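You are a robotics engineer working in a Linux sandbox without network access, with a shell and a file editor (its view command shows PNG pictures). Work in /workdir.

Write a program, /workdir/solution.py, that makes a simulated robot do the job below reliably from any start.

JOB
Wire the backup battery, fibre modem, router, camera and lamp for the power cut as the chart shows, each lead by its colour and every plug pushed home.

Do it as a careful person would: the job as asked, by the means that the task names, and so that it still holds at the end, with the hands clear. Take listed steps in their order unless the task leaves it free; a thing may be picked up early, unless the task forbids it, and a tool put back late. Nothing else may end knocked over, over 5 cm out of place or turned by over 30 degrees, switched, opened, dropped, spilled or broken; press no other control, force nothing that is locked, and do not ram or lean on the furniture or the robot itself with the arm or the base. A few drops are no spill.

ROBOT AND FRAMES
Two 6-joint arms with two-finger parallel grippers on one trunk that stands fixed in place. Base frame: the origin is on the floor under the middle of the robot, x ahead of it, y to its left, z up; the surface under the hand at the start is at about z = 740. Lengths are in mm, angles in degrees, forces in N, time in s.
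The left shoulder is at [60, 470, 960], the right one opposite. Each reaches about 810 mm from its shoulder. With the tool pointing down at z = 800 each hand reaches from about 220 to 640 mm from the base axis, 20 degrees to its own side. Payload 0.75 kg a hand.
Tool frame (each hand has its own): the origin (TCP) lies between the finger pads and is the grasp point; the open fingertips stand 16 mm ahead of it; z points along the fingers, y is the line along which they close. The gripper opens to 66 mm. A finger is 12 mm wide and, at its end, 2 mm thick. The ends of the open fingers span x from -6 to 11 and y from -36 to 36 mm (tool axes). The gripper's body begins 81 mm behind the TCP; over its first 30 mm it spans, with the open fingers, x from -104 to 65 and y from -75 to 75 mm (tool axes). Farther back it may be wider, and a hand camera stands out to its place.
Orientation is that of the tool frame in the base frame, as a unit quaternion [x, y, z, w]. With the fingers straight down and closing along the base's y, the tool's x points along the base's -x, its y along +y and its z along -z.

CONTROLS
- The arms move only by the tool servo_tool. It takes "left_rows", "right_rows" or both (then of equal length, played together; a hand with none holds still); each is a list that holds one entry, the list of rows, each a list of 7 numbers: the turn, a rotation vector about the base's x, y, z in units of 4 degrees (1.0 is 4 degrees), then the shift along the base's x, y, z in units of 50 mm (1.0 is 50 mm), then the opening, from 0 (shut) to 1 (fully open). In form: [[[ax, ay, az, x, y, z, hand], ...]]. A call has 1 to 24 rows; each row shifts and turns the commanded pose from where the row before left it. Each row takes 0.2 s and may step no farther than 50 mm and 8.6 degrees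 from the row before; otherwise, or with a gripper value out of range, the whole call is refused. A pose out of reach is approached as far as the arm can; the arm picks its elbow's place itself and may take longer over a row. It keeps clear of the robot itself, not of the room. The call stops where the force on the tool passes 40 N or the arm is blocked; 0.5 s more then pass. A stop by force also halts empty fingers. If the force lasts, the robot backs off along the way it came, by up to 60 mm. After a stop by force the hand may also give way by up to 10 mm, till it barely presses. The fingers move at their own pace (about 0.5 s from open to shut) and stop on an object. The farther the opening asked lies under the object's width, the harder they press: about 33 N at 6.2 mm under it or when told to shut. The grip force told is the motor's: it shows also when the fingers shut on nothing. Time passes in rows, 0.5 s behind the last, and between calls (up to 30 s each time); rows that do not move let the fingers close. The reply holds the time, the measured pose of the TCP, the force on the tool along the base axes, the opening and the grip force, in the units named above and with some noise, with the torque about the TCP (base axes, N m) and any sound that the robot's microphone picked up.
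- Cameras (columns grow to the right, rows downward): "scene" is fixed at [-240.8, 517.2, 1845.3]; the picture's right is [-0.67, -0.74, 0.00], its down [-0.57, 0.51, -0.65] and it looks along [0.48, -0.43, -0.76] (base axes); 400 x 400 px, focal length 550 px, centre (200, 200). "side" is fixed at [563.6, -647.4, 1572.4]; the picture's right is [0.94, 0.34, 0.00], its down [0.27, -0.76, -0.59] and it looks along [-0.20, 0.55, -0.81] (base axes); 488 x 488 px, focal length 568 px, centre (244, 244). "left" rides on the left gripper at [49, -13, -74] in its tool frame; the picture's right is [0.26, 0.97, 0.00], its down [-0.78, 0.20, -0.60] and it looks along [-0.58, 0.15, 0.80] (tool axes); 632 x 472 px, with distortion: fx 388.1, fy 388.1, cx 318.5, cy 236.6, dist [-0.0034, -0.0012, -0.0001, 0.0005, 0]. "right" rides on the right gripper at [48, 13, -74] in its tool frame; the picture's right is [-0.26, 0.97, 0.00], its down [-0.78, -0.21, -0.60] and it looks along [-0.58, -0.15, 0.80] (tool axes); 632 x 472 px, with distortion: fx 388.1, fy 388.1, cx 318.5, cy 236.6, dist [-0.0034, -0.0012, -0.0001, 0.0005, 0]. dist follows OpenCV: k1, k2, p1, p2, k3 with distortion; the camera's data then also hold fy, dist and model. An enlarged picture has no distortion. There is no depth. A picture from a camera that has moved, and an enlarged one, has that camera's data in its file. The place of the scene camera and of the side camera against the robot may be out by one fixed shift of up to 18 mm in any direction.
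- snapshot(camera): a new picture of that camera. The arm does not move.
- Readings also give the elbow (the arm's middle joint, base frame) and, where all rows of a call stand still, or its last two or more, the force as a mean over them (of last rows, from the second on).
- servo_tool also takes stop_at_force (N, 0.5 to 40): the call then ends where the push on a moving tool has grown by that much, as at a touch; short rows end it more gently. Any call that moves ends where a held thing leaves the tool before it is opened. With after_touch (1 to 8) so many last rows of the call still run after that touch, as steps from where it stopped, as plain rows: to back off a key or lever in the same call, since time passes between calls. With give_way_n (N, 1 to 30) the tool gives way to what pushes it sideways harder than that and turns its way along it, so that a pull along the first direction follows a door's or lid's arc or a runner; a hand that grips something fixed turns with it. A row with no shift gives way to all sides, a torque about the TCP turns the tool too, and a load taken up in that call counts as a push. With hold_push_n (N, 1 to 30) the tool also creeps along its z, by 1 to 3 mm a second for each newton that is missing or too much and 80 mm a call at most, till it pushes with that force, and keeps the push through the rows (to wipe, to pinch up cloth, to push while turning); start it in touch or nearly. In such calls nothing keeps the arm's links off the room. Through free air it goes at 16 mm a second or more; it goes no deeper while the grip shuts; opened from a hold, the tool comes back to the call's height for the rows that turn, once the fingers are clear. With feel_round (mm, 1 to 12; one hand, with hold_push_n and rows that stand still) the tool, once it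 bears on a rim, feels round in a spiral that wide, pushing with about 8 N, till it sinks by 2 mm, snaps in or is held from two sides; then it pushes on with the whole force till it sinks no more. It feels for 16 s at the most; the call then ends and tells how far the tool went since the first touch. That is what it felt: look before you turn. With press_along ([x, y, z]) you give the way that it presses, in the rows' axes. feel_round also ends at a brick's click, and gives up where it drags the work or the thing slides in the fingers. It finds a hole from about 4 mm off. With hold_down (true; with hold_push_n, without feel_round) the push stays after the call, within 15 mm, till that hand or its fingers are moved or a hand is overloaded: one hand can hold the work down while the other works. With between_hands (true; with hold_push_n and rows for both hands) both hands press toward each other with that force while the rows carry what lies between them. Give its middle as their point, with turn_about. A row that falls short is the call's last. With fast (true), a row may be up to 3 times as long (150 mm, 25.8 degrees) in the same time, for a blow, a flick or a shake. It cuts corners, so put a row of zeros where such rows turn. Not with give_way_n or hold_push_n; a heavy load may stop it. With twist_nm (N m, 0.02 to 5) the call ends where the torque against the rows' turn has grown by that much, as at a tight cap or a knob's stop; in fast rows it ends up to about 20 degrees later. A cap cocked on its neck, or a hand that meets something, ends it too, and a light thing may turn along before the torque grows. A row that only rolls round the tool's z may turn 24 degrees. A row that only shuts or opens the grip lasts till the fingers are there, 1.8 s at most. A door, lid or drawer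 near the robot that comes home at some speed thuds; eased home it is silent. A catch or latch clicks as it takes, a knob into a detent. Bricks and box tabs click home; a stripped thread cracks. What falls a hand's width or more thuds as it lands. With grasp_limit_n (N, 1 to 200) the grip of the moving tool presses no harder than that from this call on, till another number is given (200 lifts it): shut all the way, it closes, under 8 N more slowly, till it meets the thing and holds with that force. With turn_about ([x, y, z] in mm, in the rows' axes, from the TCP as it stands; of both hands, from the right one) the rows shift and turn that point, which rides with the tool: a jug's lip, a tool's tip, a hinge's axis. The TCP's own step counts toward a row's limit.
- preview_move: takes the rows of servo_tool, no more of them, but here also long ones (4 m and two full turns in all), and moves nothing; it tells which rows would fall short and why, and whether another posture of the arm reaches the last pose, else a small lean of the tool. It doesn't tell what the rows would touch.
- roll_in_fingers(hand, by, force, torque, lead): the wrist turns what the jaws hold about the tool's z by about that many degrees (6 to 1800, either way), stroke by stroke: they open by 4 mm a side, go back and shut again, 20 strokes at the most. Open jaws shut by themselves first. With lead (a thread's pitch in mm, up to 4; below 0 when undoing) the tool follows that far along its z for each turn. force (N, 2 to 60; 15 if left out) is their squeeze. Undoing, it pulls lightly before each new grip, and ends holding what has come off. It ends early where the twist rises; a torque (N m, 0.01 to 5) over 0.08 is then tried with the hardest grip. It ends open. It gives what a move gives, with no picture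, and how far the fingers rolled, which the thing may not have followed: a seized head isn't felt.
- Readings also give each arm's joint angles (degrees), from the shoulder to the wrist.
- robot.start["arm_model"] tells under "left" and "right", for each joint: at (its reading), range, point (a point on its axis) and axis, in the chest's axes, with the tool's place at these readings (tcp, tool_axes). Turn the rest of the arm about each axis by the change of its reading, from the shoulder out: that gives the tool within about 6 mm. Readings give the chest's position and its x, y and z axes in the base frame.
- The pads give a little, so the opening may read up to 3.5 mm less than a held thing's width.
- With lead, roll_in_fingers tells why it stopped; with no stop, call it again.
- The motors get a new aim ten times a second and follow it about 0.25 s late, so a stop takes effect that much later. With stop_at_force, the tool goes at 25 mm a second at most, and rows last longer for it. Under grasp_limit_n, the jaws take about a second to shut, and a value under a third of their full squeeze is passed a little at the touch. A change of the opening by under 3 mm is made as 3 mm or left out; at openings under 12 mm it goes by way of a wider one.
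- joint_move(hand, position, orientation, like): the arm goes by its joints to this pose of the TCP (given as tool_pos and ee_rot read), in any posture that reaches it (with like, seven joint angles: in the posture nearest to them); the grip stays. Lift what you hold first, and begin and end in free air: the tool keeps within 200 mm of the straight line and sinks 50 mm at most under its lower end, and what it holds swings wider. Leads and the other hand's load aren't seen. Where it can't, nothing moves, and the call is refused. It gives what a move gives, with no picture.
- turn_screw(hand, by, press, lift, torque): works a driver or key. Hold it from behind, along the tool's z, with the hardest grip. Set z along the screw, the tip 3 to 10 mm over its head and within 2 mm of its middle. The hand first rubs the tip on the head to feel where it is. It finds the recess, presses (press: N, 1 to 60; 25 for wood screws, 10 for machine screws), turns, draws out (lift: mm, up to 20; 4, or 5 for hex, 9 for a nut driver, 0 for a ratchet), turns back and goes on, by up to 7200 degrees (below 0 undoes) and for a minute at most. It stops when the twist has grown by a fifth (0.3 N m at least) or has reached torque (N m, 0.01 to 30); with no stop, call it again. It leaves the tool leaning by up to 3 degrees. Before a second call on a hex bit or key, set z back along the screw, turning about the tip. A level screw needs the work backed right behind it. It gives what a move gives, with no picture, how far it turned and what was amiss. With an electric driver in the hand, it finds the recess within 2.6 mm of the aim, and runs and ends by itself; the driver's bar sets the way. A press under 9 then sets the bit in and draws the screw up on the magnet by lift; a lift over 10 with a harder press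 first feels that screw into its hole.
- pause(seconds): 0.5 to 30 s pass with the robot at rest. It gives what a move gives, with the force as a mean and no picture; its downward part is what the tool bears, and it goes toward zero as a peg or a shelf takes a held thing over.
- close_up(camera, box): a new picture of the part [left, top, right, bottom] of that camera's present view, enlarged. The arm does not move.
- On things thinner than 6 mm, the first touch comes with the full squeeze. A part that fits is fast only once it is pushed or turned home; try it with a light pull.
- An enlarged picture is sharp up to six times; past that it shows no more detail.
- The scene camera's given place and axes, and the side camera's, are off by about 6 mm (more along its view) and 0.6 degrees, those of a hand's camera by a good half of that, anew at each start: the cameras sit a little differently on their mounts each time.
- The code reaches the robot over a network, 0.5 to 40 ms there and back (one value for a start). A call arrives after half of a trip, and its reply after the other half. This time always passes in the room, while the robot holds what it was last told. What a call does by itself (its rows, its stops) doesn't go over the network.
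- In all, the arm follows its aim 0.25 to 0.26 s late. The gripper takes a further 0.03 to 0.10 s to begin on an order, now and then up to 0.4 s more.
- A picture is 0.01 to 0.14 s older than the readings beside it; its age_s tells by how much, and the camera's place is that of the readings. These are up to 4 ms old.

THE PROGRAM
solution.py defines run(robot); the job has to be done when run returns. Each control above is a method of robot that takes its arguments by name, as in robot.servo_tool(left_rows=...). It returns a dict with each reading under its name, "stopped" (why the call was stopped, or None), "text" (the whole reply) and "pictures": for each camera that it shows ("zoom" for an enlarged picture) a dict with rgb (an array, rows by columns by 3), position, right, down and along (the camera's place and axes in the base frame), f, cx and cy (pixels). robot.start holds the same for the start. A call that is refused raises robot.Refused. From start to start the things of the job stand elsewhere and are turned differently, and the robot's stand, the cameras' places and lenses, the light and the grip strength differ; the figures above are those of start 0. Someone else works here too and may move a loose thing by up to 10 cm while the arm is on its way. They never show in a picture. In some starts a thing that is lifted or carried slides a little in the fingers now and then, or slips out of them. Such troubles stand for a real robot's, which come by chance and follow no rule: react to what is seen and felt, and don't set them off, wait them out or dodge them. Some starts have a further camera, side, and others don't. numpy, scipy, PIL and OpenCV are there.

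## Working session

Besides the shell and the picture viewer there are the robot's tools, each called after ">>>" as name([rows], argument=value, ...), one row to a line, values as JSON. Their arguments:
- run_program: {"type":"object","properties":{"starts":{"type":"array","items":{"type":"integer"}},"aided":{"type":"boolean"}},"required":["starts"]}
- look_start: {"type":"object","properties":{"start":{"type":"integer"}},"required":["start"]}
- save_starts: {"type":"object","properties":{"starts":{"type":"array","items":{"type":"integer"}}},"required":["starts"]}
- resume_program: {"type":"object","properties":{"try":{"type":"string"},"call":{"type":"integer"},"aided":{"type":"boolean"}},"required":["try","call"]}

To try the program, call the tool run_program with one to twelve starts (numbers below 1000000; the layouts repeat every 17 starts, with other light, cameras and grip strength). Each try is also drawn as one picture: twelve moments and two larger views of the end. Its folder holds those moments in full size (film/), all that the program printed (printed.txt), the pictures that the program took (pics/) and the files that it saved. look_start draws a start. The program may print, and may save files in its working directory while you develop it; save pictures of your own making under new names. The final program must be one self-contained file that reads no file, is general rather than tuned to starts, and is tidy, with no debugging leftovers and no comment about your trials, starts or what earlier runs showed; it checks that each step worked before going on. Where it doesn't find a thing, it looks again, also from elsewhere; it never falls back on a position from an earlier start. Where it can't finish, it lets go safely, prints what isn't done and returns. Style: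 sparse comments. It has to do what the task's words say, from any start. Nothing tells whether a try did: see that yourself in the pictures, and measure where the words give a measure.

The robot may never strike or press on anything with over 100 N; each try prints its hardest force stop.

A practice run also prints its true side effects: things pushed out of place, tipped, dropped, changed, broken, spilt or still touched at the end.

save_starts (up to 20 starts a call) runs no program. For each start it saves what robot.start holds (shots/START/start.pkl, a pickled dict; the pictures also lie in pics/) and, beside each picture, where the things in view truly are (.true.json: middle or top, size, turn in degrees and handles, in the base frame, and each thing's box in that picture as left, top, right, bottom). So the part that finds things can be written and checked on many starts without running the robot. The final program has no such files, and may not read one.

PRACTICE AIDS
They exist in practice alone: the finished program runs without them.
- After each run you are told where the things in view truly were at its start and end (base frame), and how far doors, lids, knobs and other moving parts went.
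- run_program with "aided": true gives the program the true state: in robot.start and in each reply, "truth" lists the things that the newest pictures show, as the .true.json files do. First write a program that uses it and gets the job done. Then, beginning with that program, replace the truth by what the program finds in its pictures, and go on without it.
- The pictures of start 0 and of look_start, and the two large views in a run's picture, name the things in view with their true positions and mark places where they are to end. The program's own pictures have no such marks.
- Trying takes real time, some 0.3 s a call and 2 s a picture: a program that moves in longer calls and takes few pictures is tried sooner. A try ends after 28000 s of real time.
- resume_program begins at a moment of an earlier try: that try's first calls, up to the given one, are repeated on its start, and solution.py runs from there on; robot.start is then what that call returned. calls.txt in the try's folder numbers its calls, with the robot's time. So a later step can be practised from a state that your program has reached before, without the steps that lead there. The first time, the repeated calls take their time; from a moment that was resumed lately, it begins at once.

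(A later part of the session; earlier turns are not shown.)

View /workdir/v/a.png

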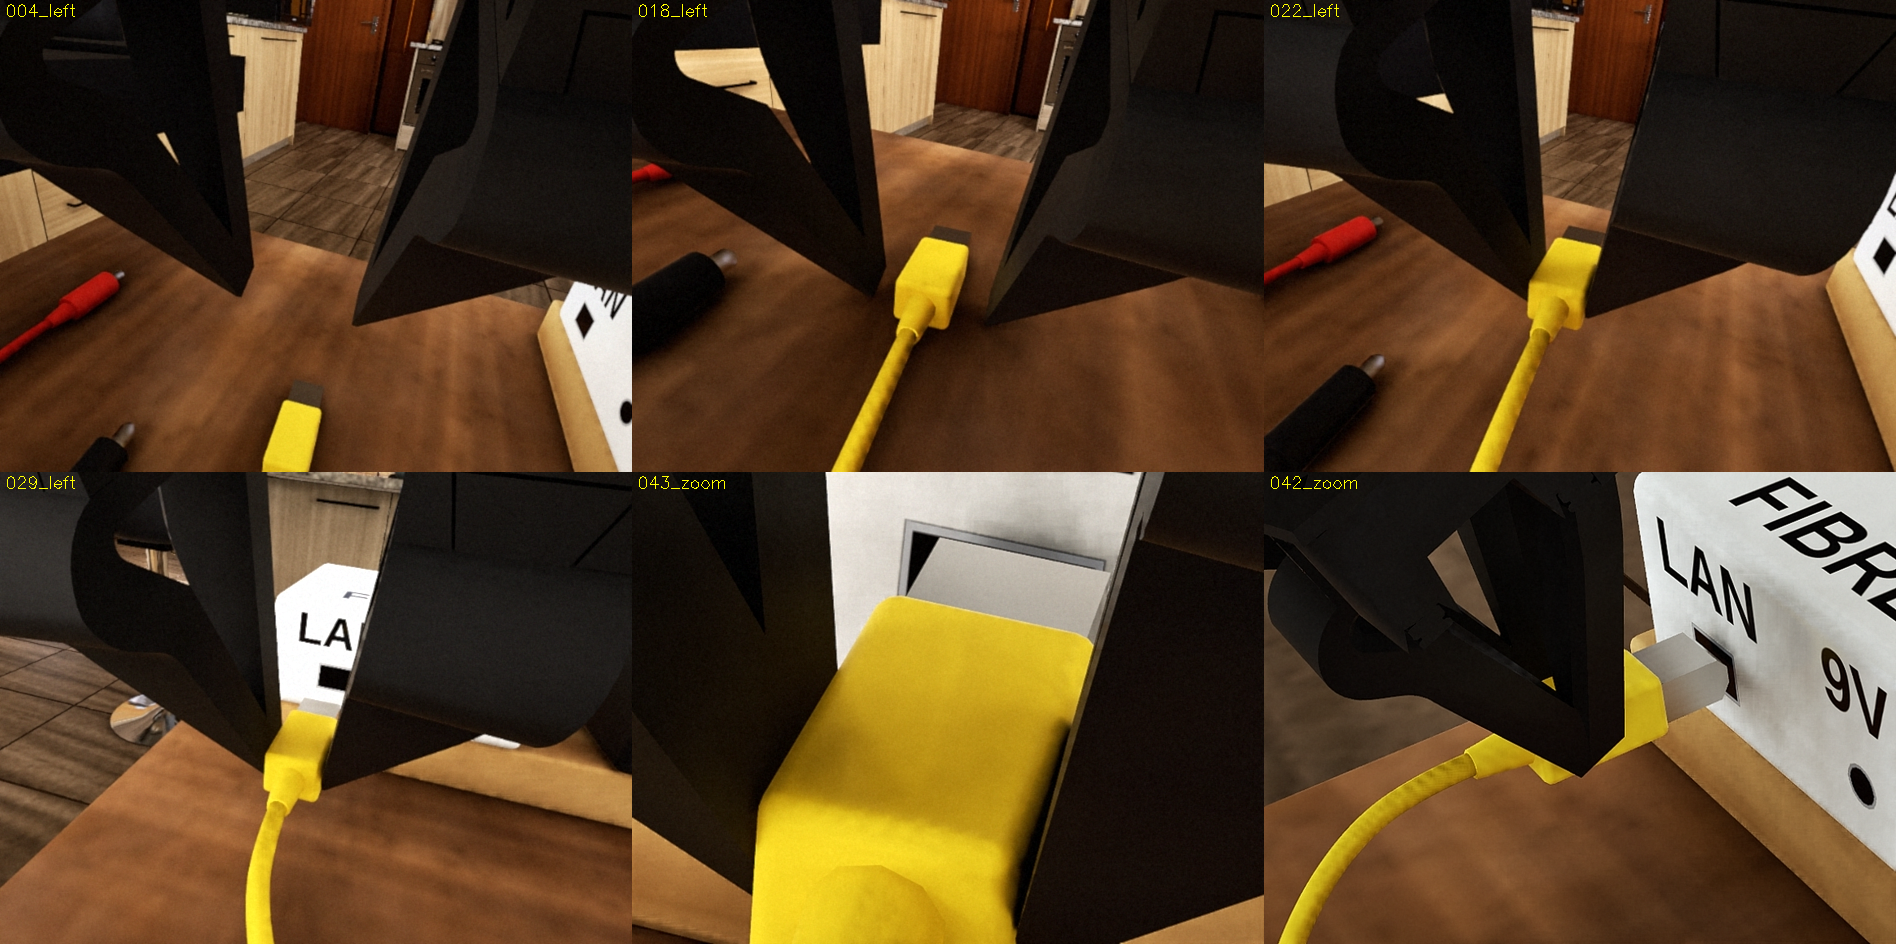

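```bash
cd /workdir && cat > ov.py <<'E'
import pickle,numpy as np,cv2,itertools,sys
P,R,C,c,n,mask=pickle.load(open('board1.pkl','rb'))
yaw=np.radians(.24); Rb=np.array([[np.cos(yaw),-np.sin(yaw),0],[np.sin(yaw),np.cos(yaw),0],[0,0,1]])
O=np.array([488.7,297.6,740])-Rb@[0,341,0]
B=[(-5,115,-382,382,0,26),(0,80,268,368,26,68),(0,100,81,235,26,68),(0,105,-139,55,26,91),(0,75,-264,-170,26,68),(0,70,-370,-300,26,68),
 (10,65,-237,-197,68,115),(5,60,-360,-310,130,165),(85,100,85,231,68,130),(140,260,-130,230,0,260)]
ims=[]
idx=[int(a) for a in sys.argv[1:]]
for i in idx:
    (h,p),r,cc=P[i],R[i],C[i]
    im=p['rgb'][...,::-1].copy()
    for b in B:
        V=np.array(list(itertools.product(b[0:2],b[2:4],b[4:6])),float)
        q=(V@Rb.T+O-cc)@r
        if q[:,2].min()<20: continue
        u=q[:,:2]/q[:,2:]*p['f']+[p['cx']-.5,p['cy']-.5]
        for a in range(8):
            for k in(1,2,4):
                if not a&k: cv2.line(im,tuple((u[a]*8).astype(int)),tuple((u[a|k]*8).astype(int)),(0,255,0),1,cv2.LINE_AA,3)
    im=im[::-1,::-1].copy(); cv2.putText(im,str(i),(5,16),0,.6,(0,255,255)); ims.append(im)
while len(ims)%3: ims.append(ims[0]*0)
cv2.imwrite('v/a.png',np.vstack([np.hstack(ims[i:i+3]) for i in range(0,len(ims),3)]))
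if not idx: pass
for i,((h,p),r,cc) in enumerate(zip(P,R,C)): print(i,h,cc.round(),r[:,2].round(2),end=' | ' if i%2==0 else '\n')
E
python3 ov.py 0 10 20 30 40 45
```

```text
0 left [267. 341. 914.] [ 0.94 -0.17 -0.29] | 1 left [266. 308. 919.] [ 0.89  0.02 -0.46]
2 left [292. 296. 887.] [ 0.93 -0.01 -0.36] | 3 left [277. 274. 871.] [ 0.81  0.05 -0.58]
4 left [294. 243. 851.] [ 0.96  0.16 -0.23] | 5 left [302. 235. 896.] [ 0.82  0.07 -0.56]
6 left [283. 198. 851.] [ 0.91  0.25 -0.33] | 7 left [318. 198. 854.] [ 0.87  0.12 -0.49]
8 left [302. 164. 919.] [ 0.8   0.28 -0.53] | 9 left [300. 140. 899.] [ 0.74  0.38 -0.56]
10 left [297. 165. 898.] [ 0.93 -0.13 -0.35] | 11 left [253. 100. 905.] [ 0.86  0.43 -0.29]
12 left [265.  96. 837.] [ 0.89  0.3  -0.34] | 13 left [268.  79. 849.] [ 0.9   0.31 -0.3 ]
14 left [268.  48. 879.] [ 0.76  0.45 -0.46] | 15 left [255.  23. 887.] [ 0.81  0.51 -0.29]
16 left [320.  18. 873.] [ 0.75  0.4  -0.53] | 17 left [260.  46. 912.] [ 0.85 -0.11 -0.51]
18 left [322.  13. 873.] [ 0.77  0.05 -0.64] | 19 left [296. -25. 855.] [ 0.83  0.29 -0.47]
20 left [322. -58. 872.] [ 0.8   0.47 -0.37] | 21 left [279. -20. 859.] [ 0.96 -0.12 -0.27]
22 right [ 311. -421.  867.] [ 0.89 -0.22 -0.39] | 23 right [ 293. -417.  888.] [ 0.89 -0.14 -0.43]
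24 right [ 338. -417.  938.] [ 0.83  0.05 -0.55] | 25 right [ 329. -366.  883.] [ 0.78 -0.32 -0.53]
26 right [ 307. -397.  904.] [ 0.84  0.33 -0.43] | 27 right [ 344. -373.  908.] [ 0.87  0.24 -0.44]
28 right [ 298. -319.  915.] [ 0.75 -0.29 -0.59] | 29 right [ 344. -322.  889.] [ 0.88  0.08 -0.47]
30 right [ 359. -276.  889.] [ 0.91 -0.26 -0.31] | 31 right [ 341. -273.  883.] [ 0.8  -0.11 -0.58]
32 right [ 306. -262.  939.] [ 0.92  0.02 -0.4 ] | 33 right [ 304. -268.  904.] [ 0.74  0.28 -0.61]
34 right [ 340. -228.  897.] [ 0.86 -0.   -0.51] | 35 right [ 307. -192.  855.] [ 0.96 -0.06 -0.27]
36 right [ 335. -160.  890.] [ 0.9  -0.34 -0.26] | 37 right [ 292. -147.  936.] [ 0.92 -0.26 -0.3 ]
38 right [ 331. -129.  908.] [ 0.92 -0.23 -0.32] | 39 right [ 310. -121.  902.] [ 0.81 -0.17 -0.57]
40 right [ 308. -124.  886.] [ 0.87  0.19 -0.45] | 41 right [327. -72. 905.] [ 0.91 -0.28 -0.31]
42 right [261. -70. 931.] [ 0.94 -0.05 -0.34] | 43 right [308. -32. 861.] [ 0.88 -0.3  -0.37]
44 right [282. -12. 927.] [ 0.82 -0.42 -0.4 ] | 45 right [335.   5. 892.] [ 0.7  -0.42 -0.57]
46 right [264.   6. 887.] [ 0.96 -0.07 -0.27] | 47 right [315.   8. 905.] [ 0.95  0.16 -0.25]
48 right [270.  64. 887.] [ 0.82 -0.44 -0.37] | 49 right [275.  80. 881.] [ 0.86 -0.39 -0.33]
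50 left [ 330.  159. 1076.] [ 0.56  0.17 -0.81] | 51 right [ 276. -145. 1093.] [ 0.63 -0.2  -0.75]
```

View /workdir/v/a.png

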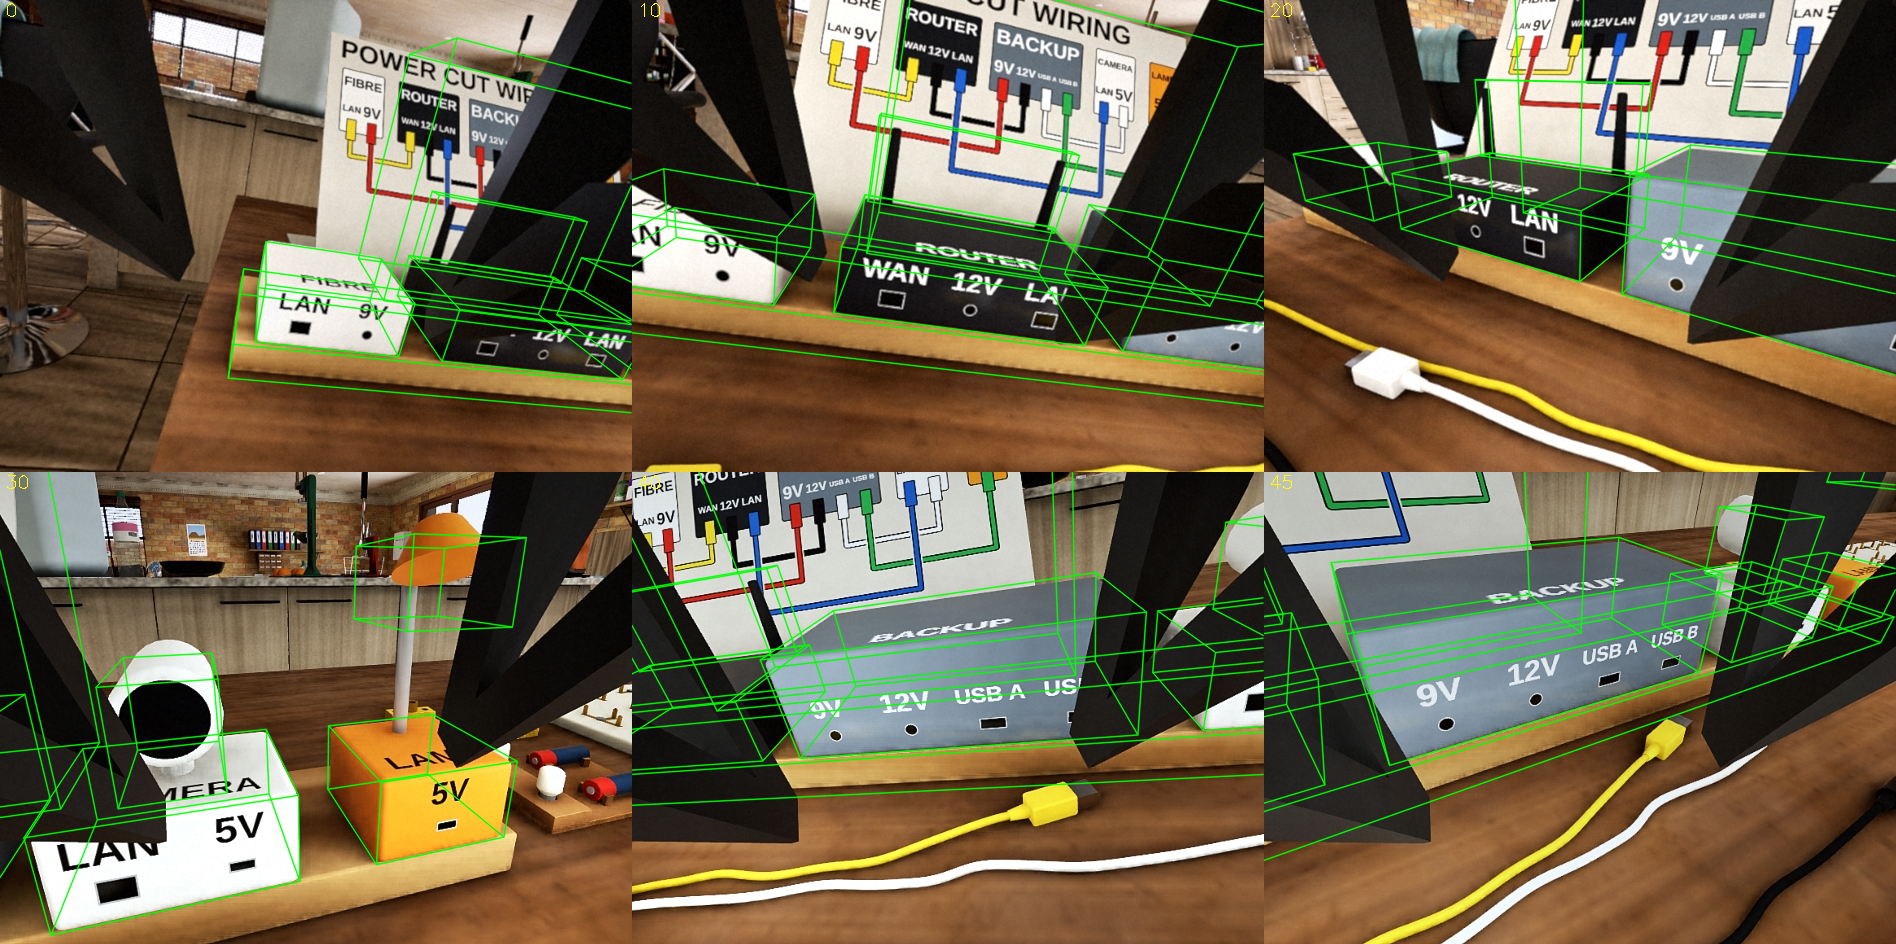

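```bash
cd /workdir && sed -i 's/(10,65,-237,-197,68,115),(5,60,-360,-310,130,165),(85,100,85,231,68,130),(140,260,-130,230,0,260)/(15,68,-237,-197,72,120),(15,62,-358,-312,145,180)/; s/^for i,((h,p),r,cc).*//' ov.py && python3 ov.py 22 23 26 27 29 30 36 35 38
```

```text
(no output)
```

View /workdir/v/a.png

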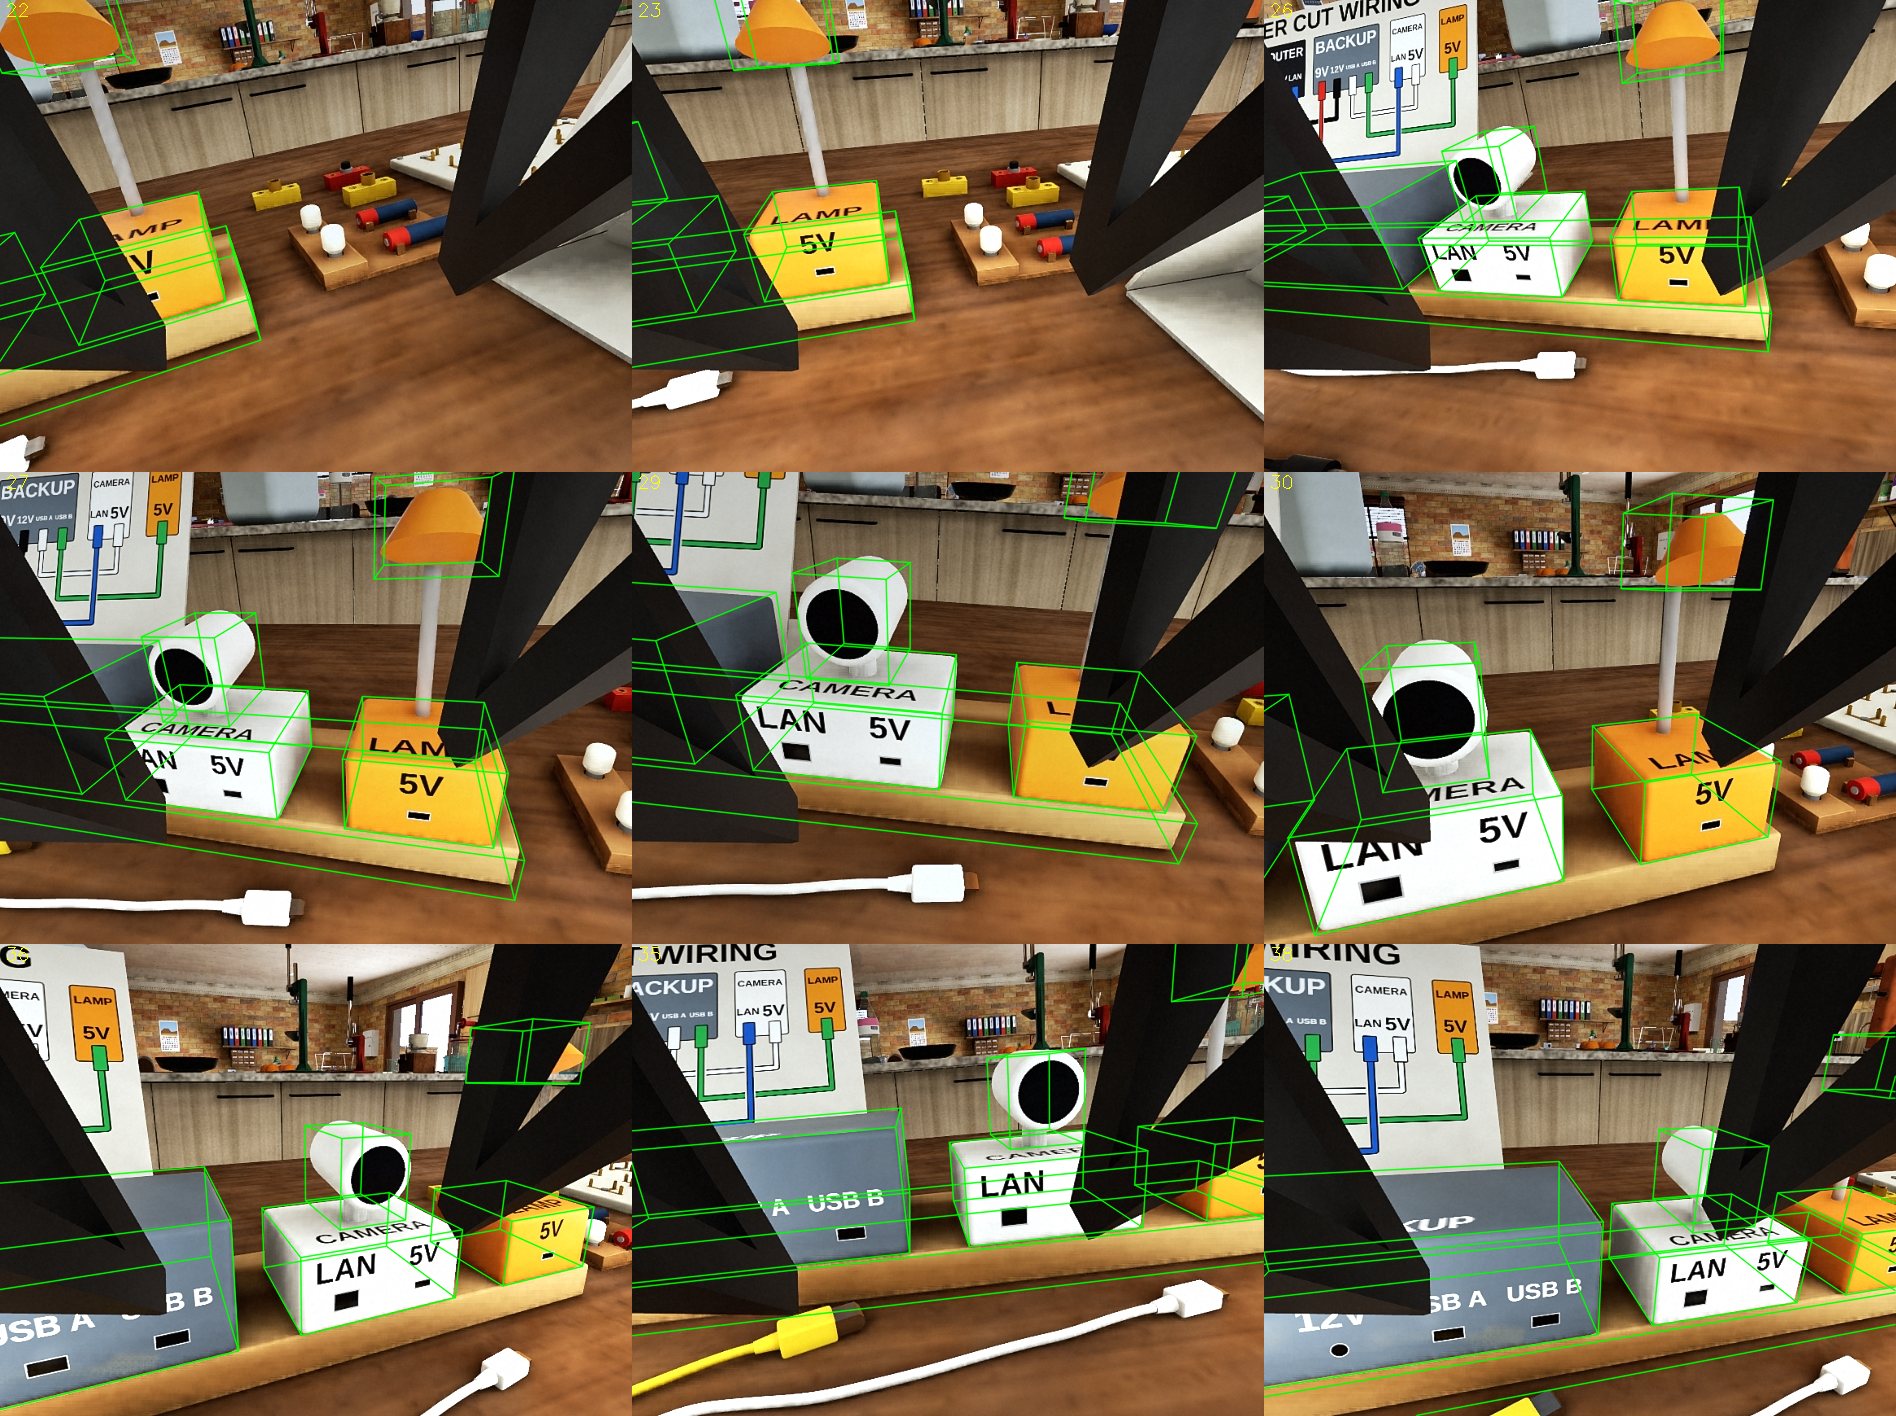

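```bash
cd /workdir && cat gv.py && python3 gv.py && python3 -c "
import cv2; im=cv2.imread('/workdir/v/a.png'); print(im.shape)"
```

```text
import pickle,numpy as np,cv2
L=pickle.load(open('runs/008_start0/log.pkl','rb'))
ims=[]
for k,h,p in L:
    if k=='zoom' and len(ims)<6:
        c,R=p['cam'];(t,Rt),w=p['tag']
        v=t-c;side=abs(Rt[:,1]@v)>abs(Rt[:,0]@v)
        e1=Rt[:,0] if side else Rt[:,1]
        a,z=np.meshgrid(np.arange(-150,150,.5),np.arange(-260,40,.5))
        W=t+a[...,None]*e1+z[...,None]*Rt[:,2];q=(W-c)@R
        im=cv2.remap(p['rgb'],(q[...,0]/q[...,2]*p['f']+p['cx']-.5).astype('f4'),(q[...,1]/q[...,2]*p['f']+p['cy']-.5).astype('f4'),cv2.INTER_CUBIC)
        im=(255*(im[...,::-1]/255.)**.5).astype(np.uint8)
        for g in range(-140,150,20):cv2.line(im,(2*g+300,0),(2*g+300,600),(0,160,0),1);cv2.putText(im,str(g),(2*g+290,595),0,.35,(0,0,255))
        for g in range(-240,40,20):cv2.line(im,(0,2*g+520),(600,2*g+520),(0,160,0),1);cv2.putText(im,str(g),(0,2*g+518),0,.35,(0,0,255))
        cv2.putText(im,('x ' if side else 'y ')+str(w),(50,20),0,.7,(0,0,255),2);ims.append(im)
cv2.imwrite('v/a.png',np.vstack([np.hstack(ims[i:i+3]) for i in range(0,len(ims),3)]))
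(1200, 1800, 3)
```

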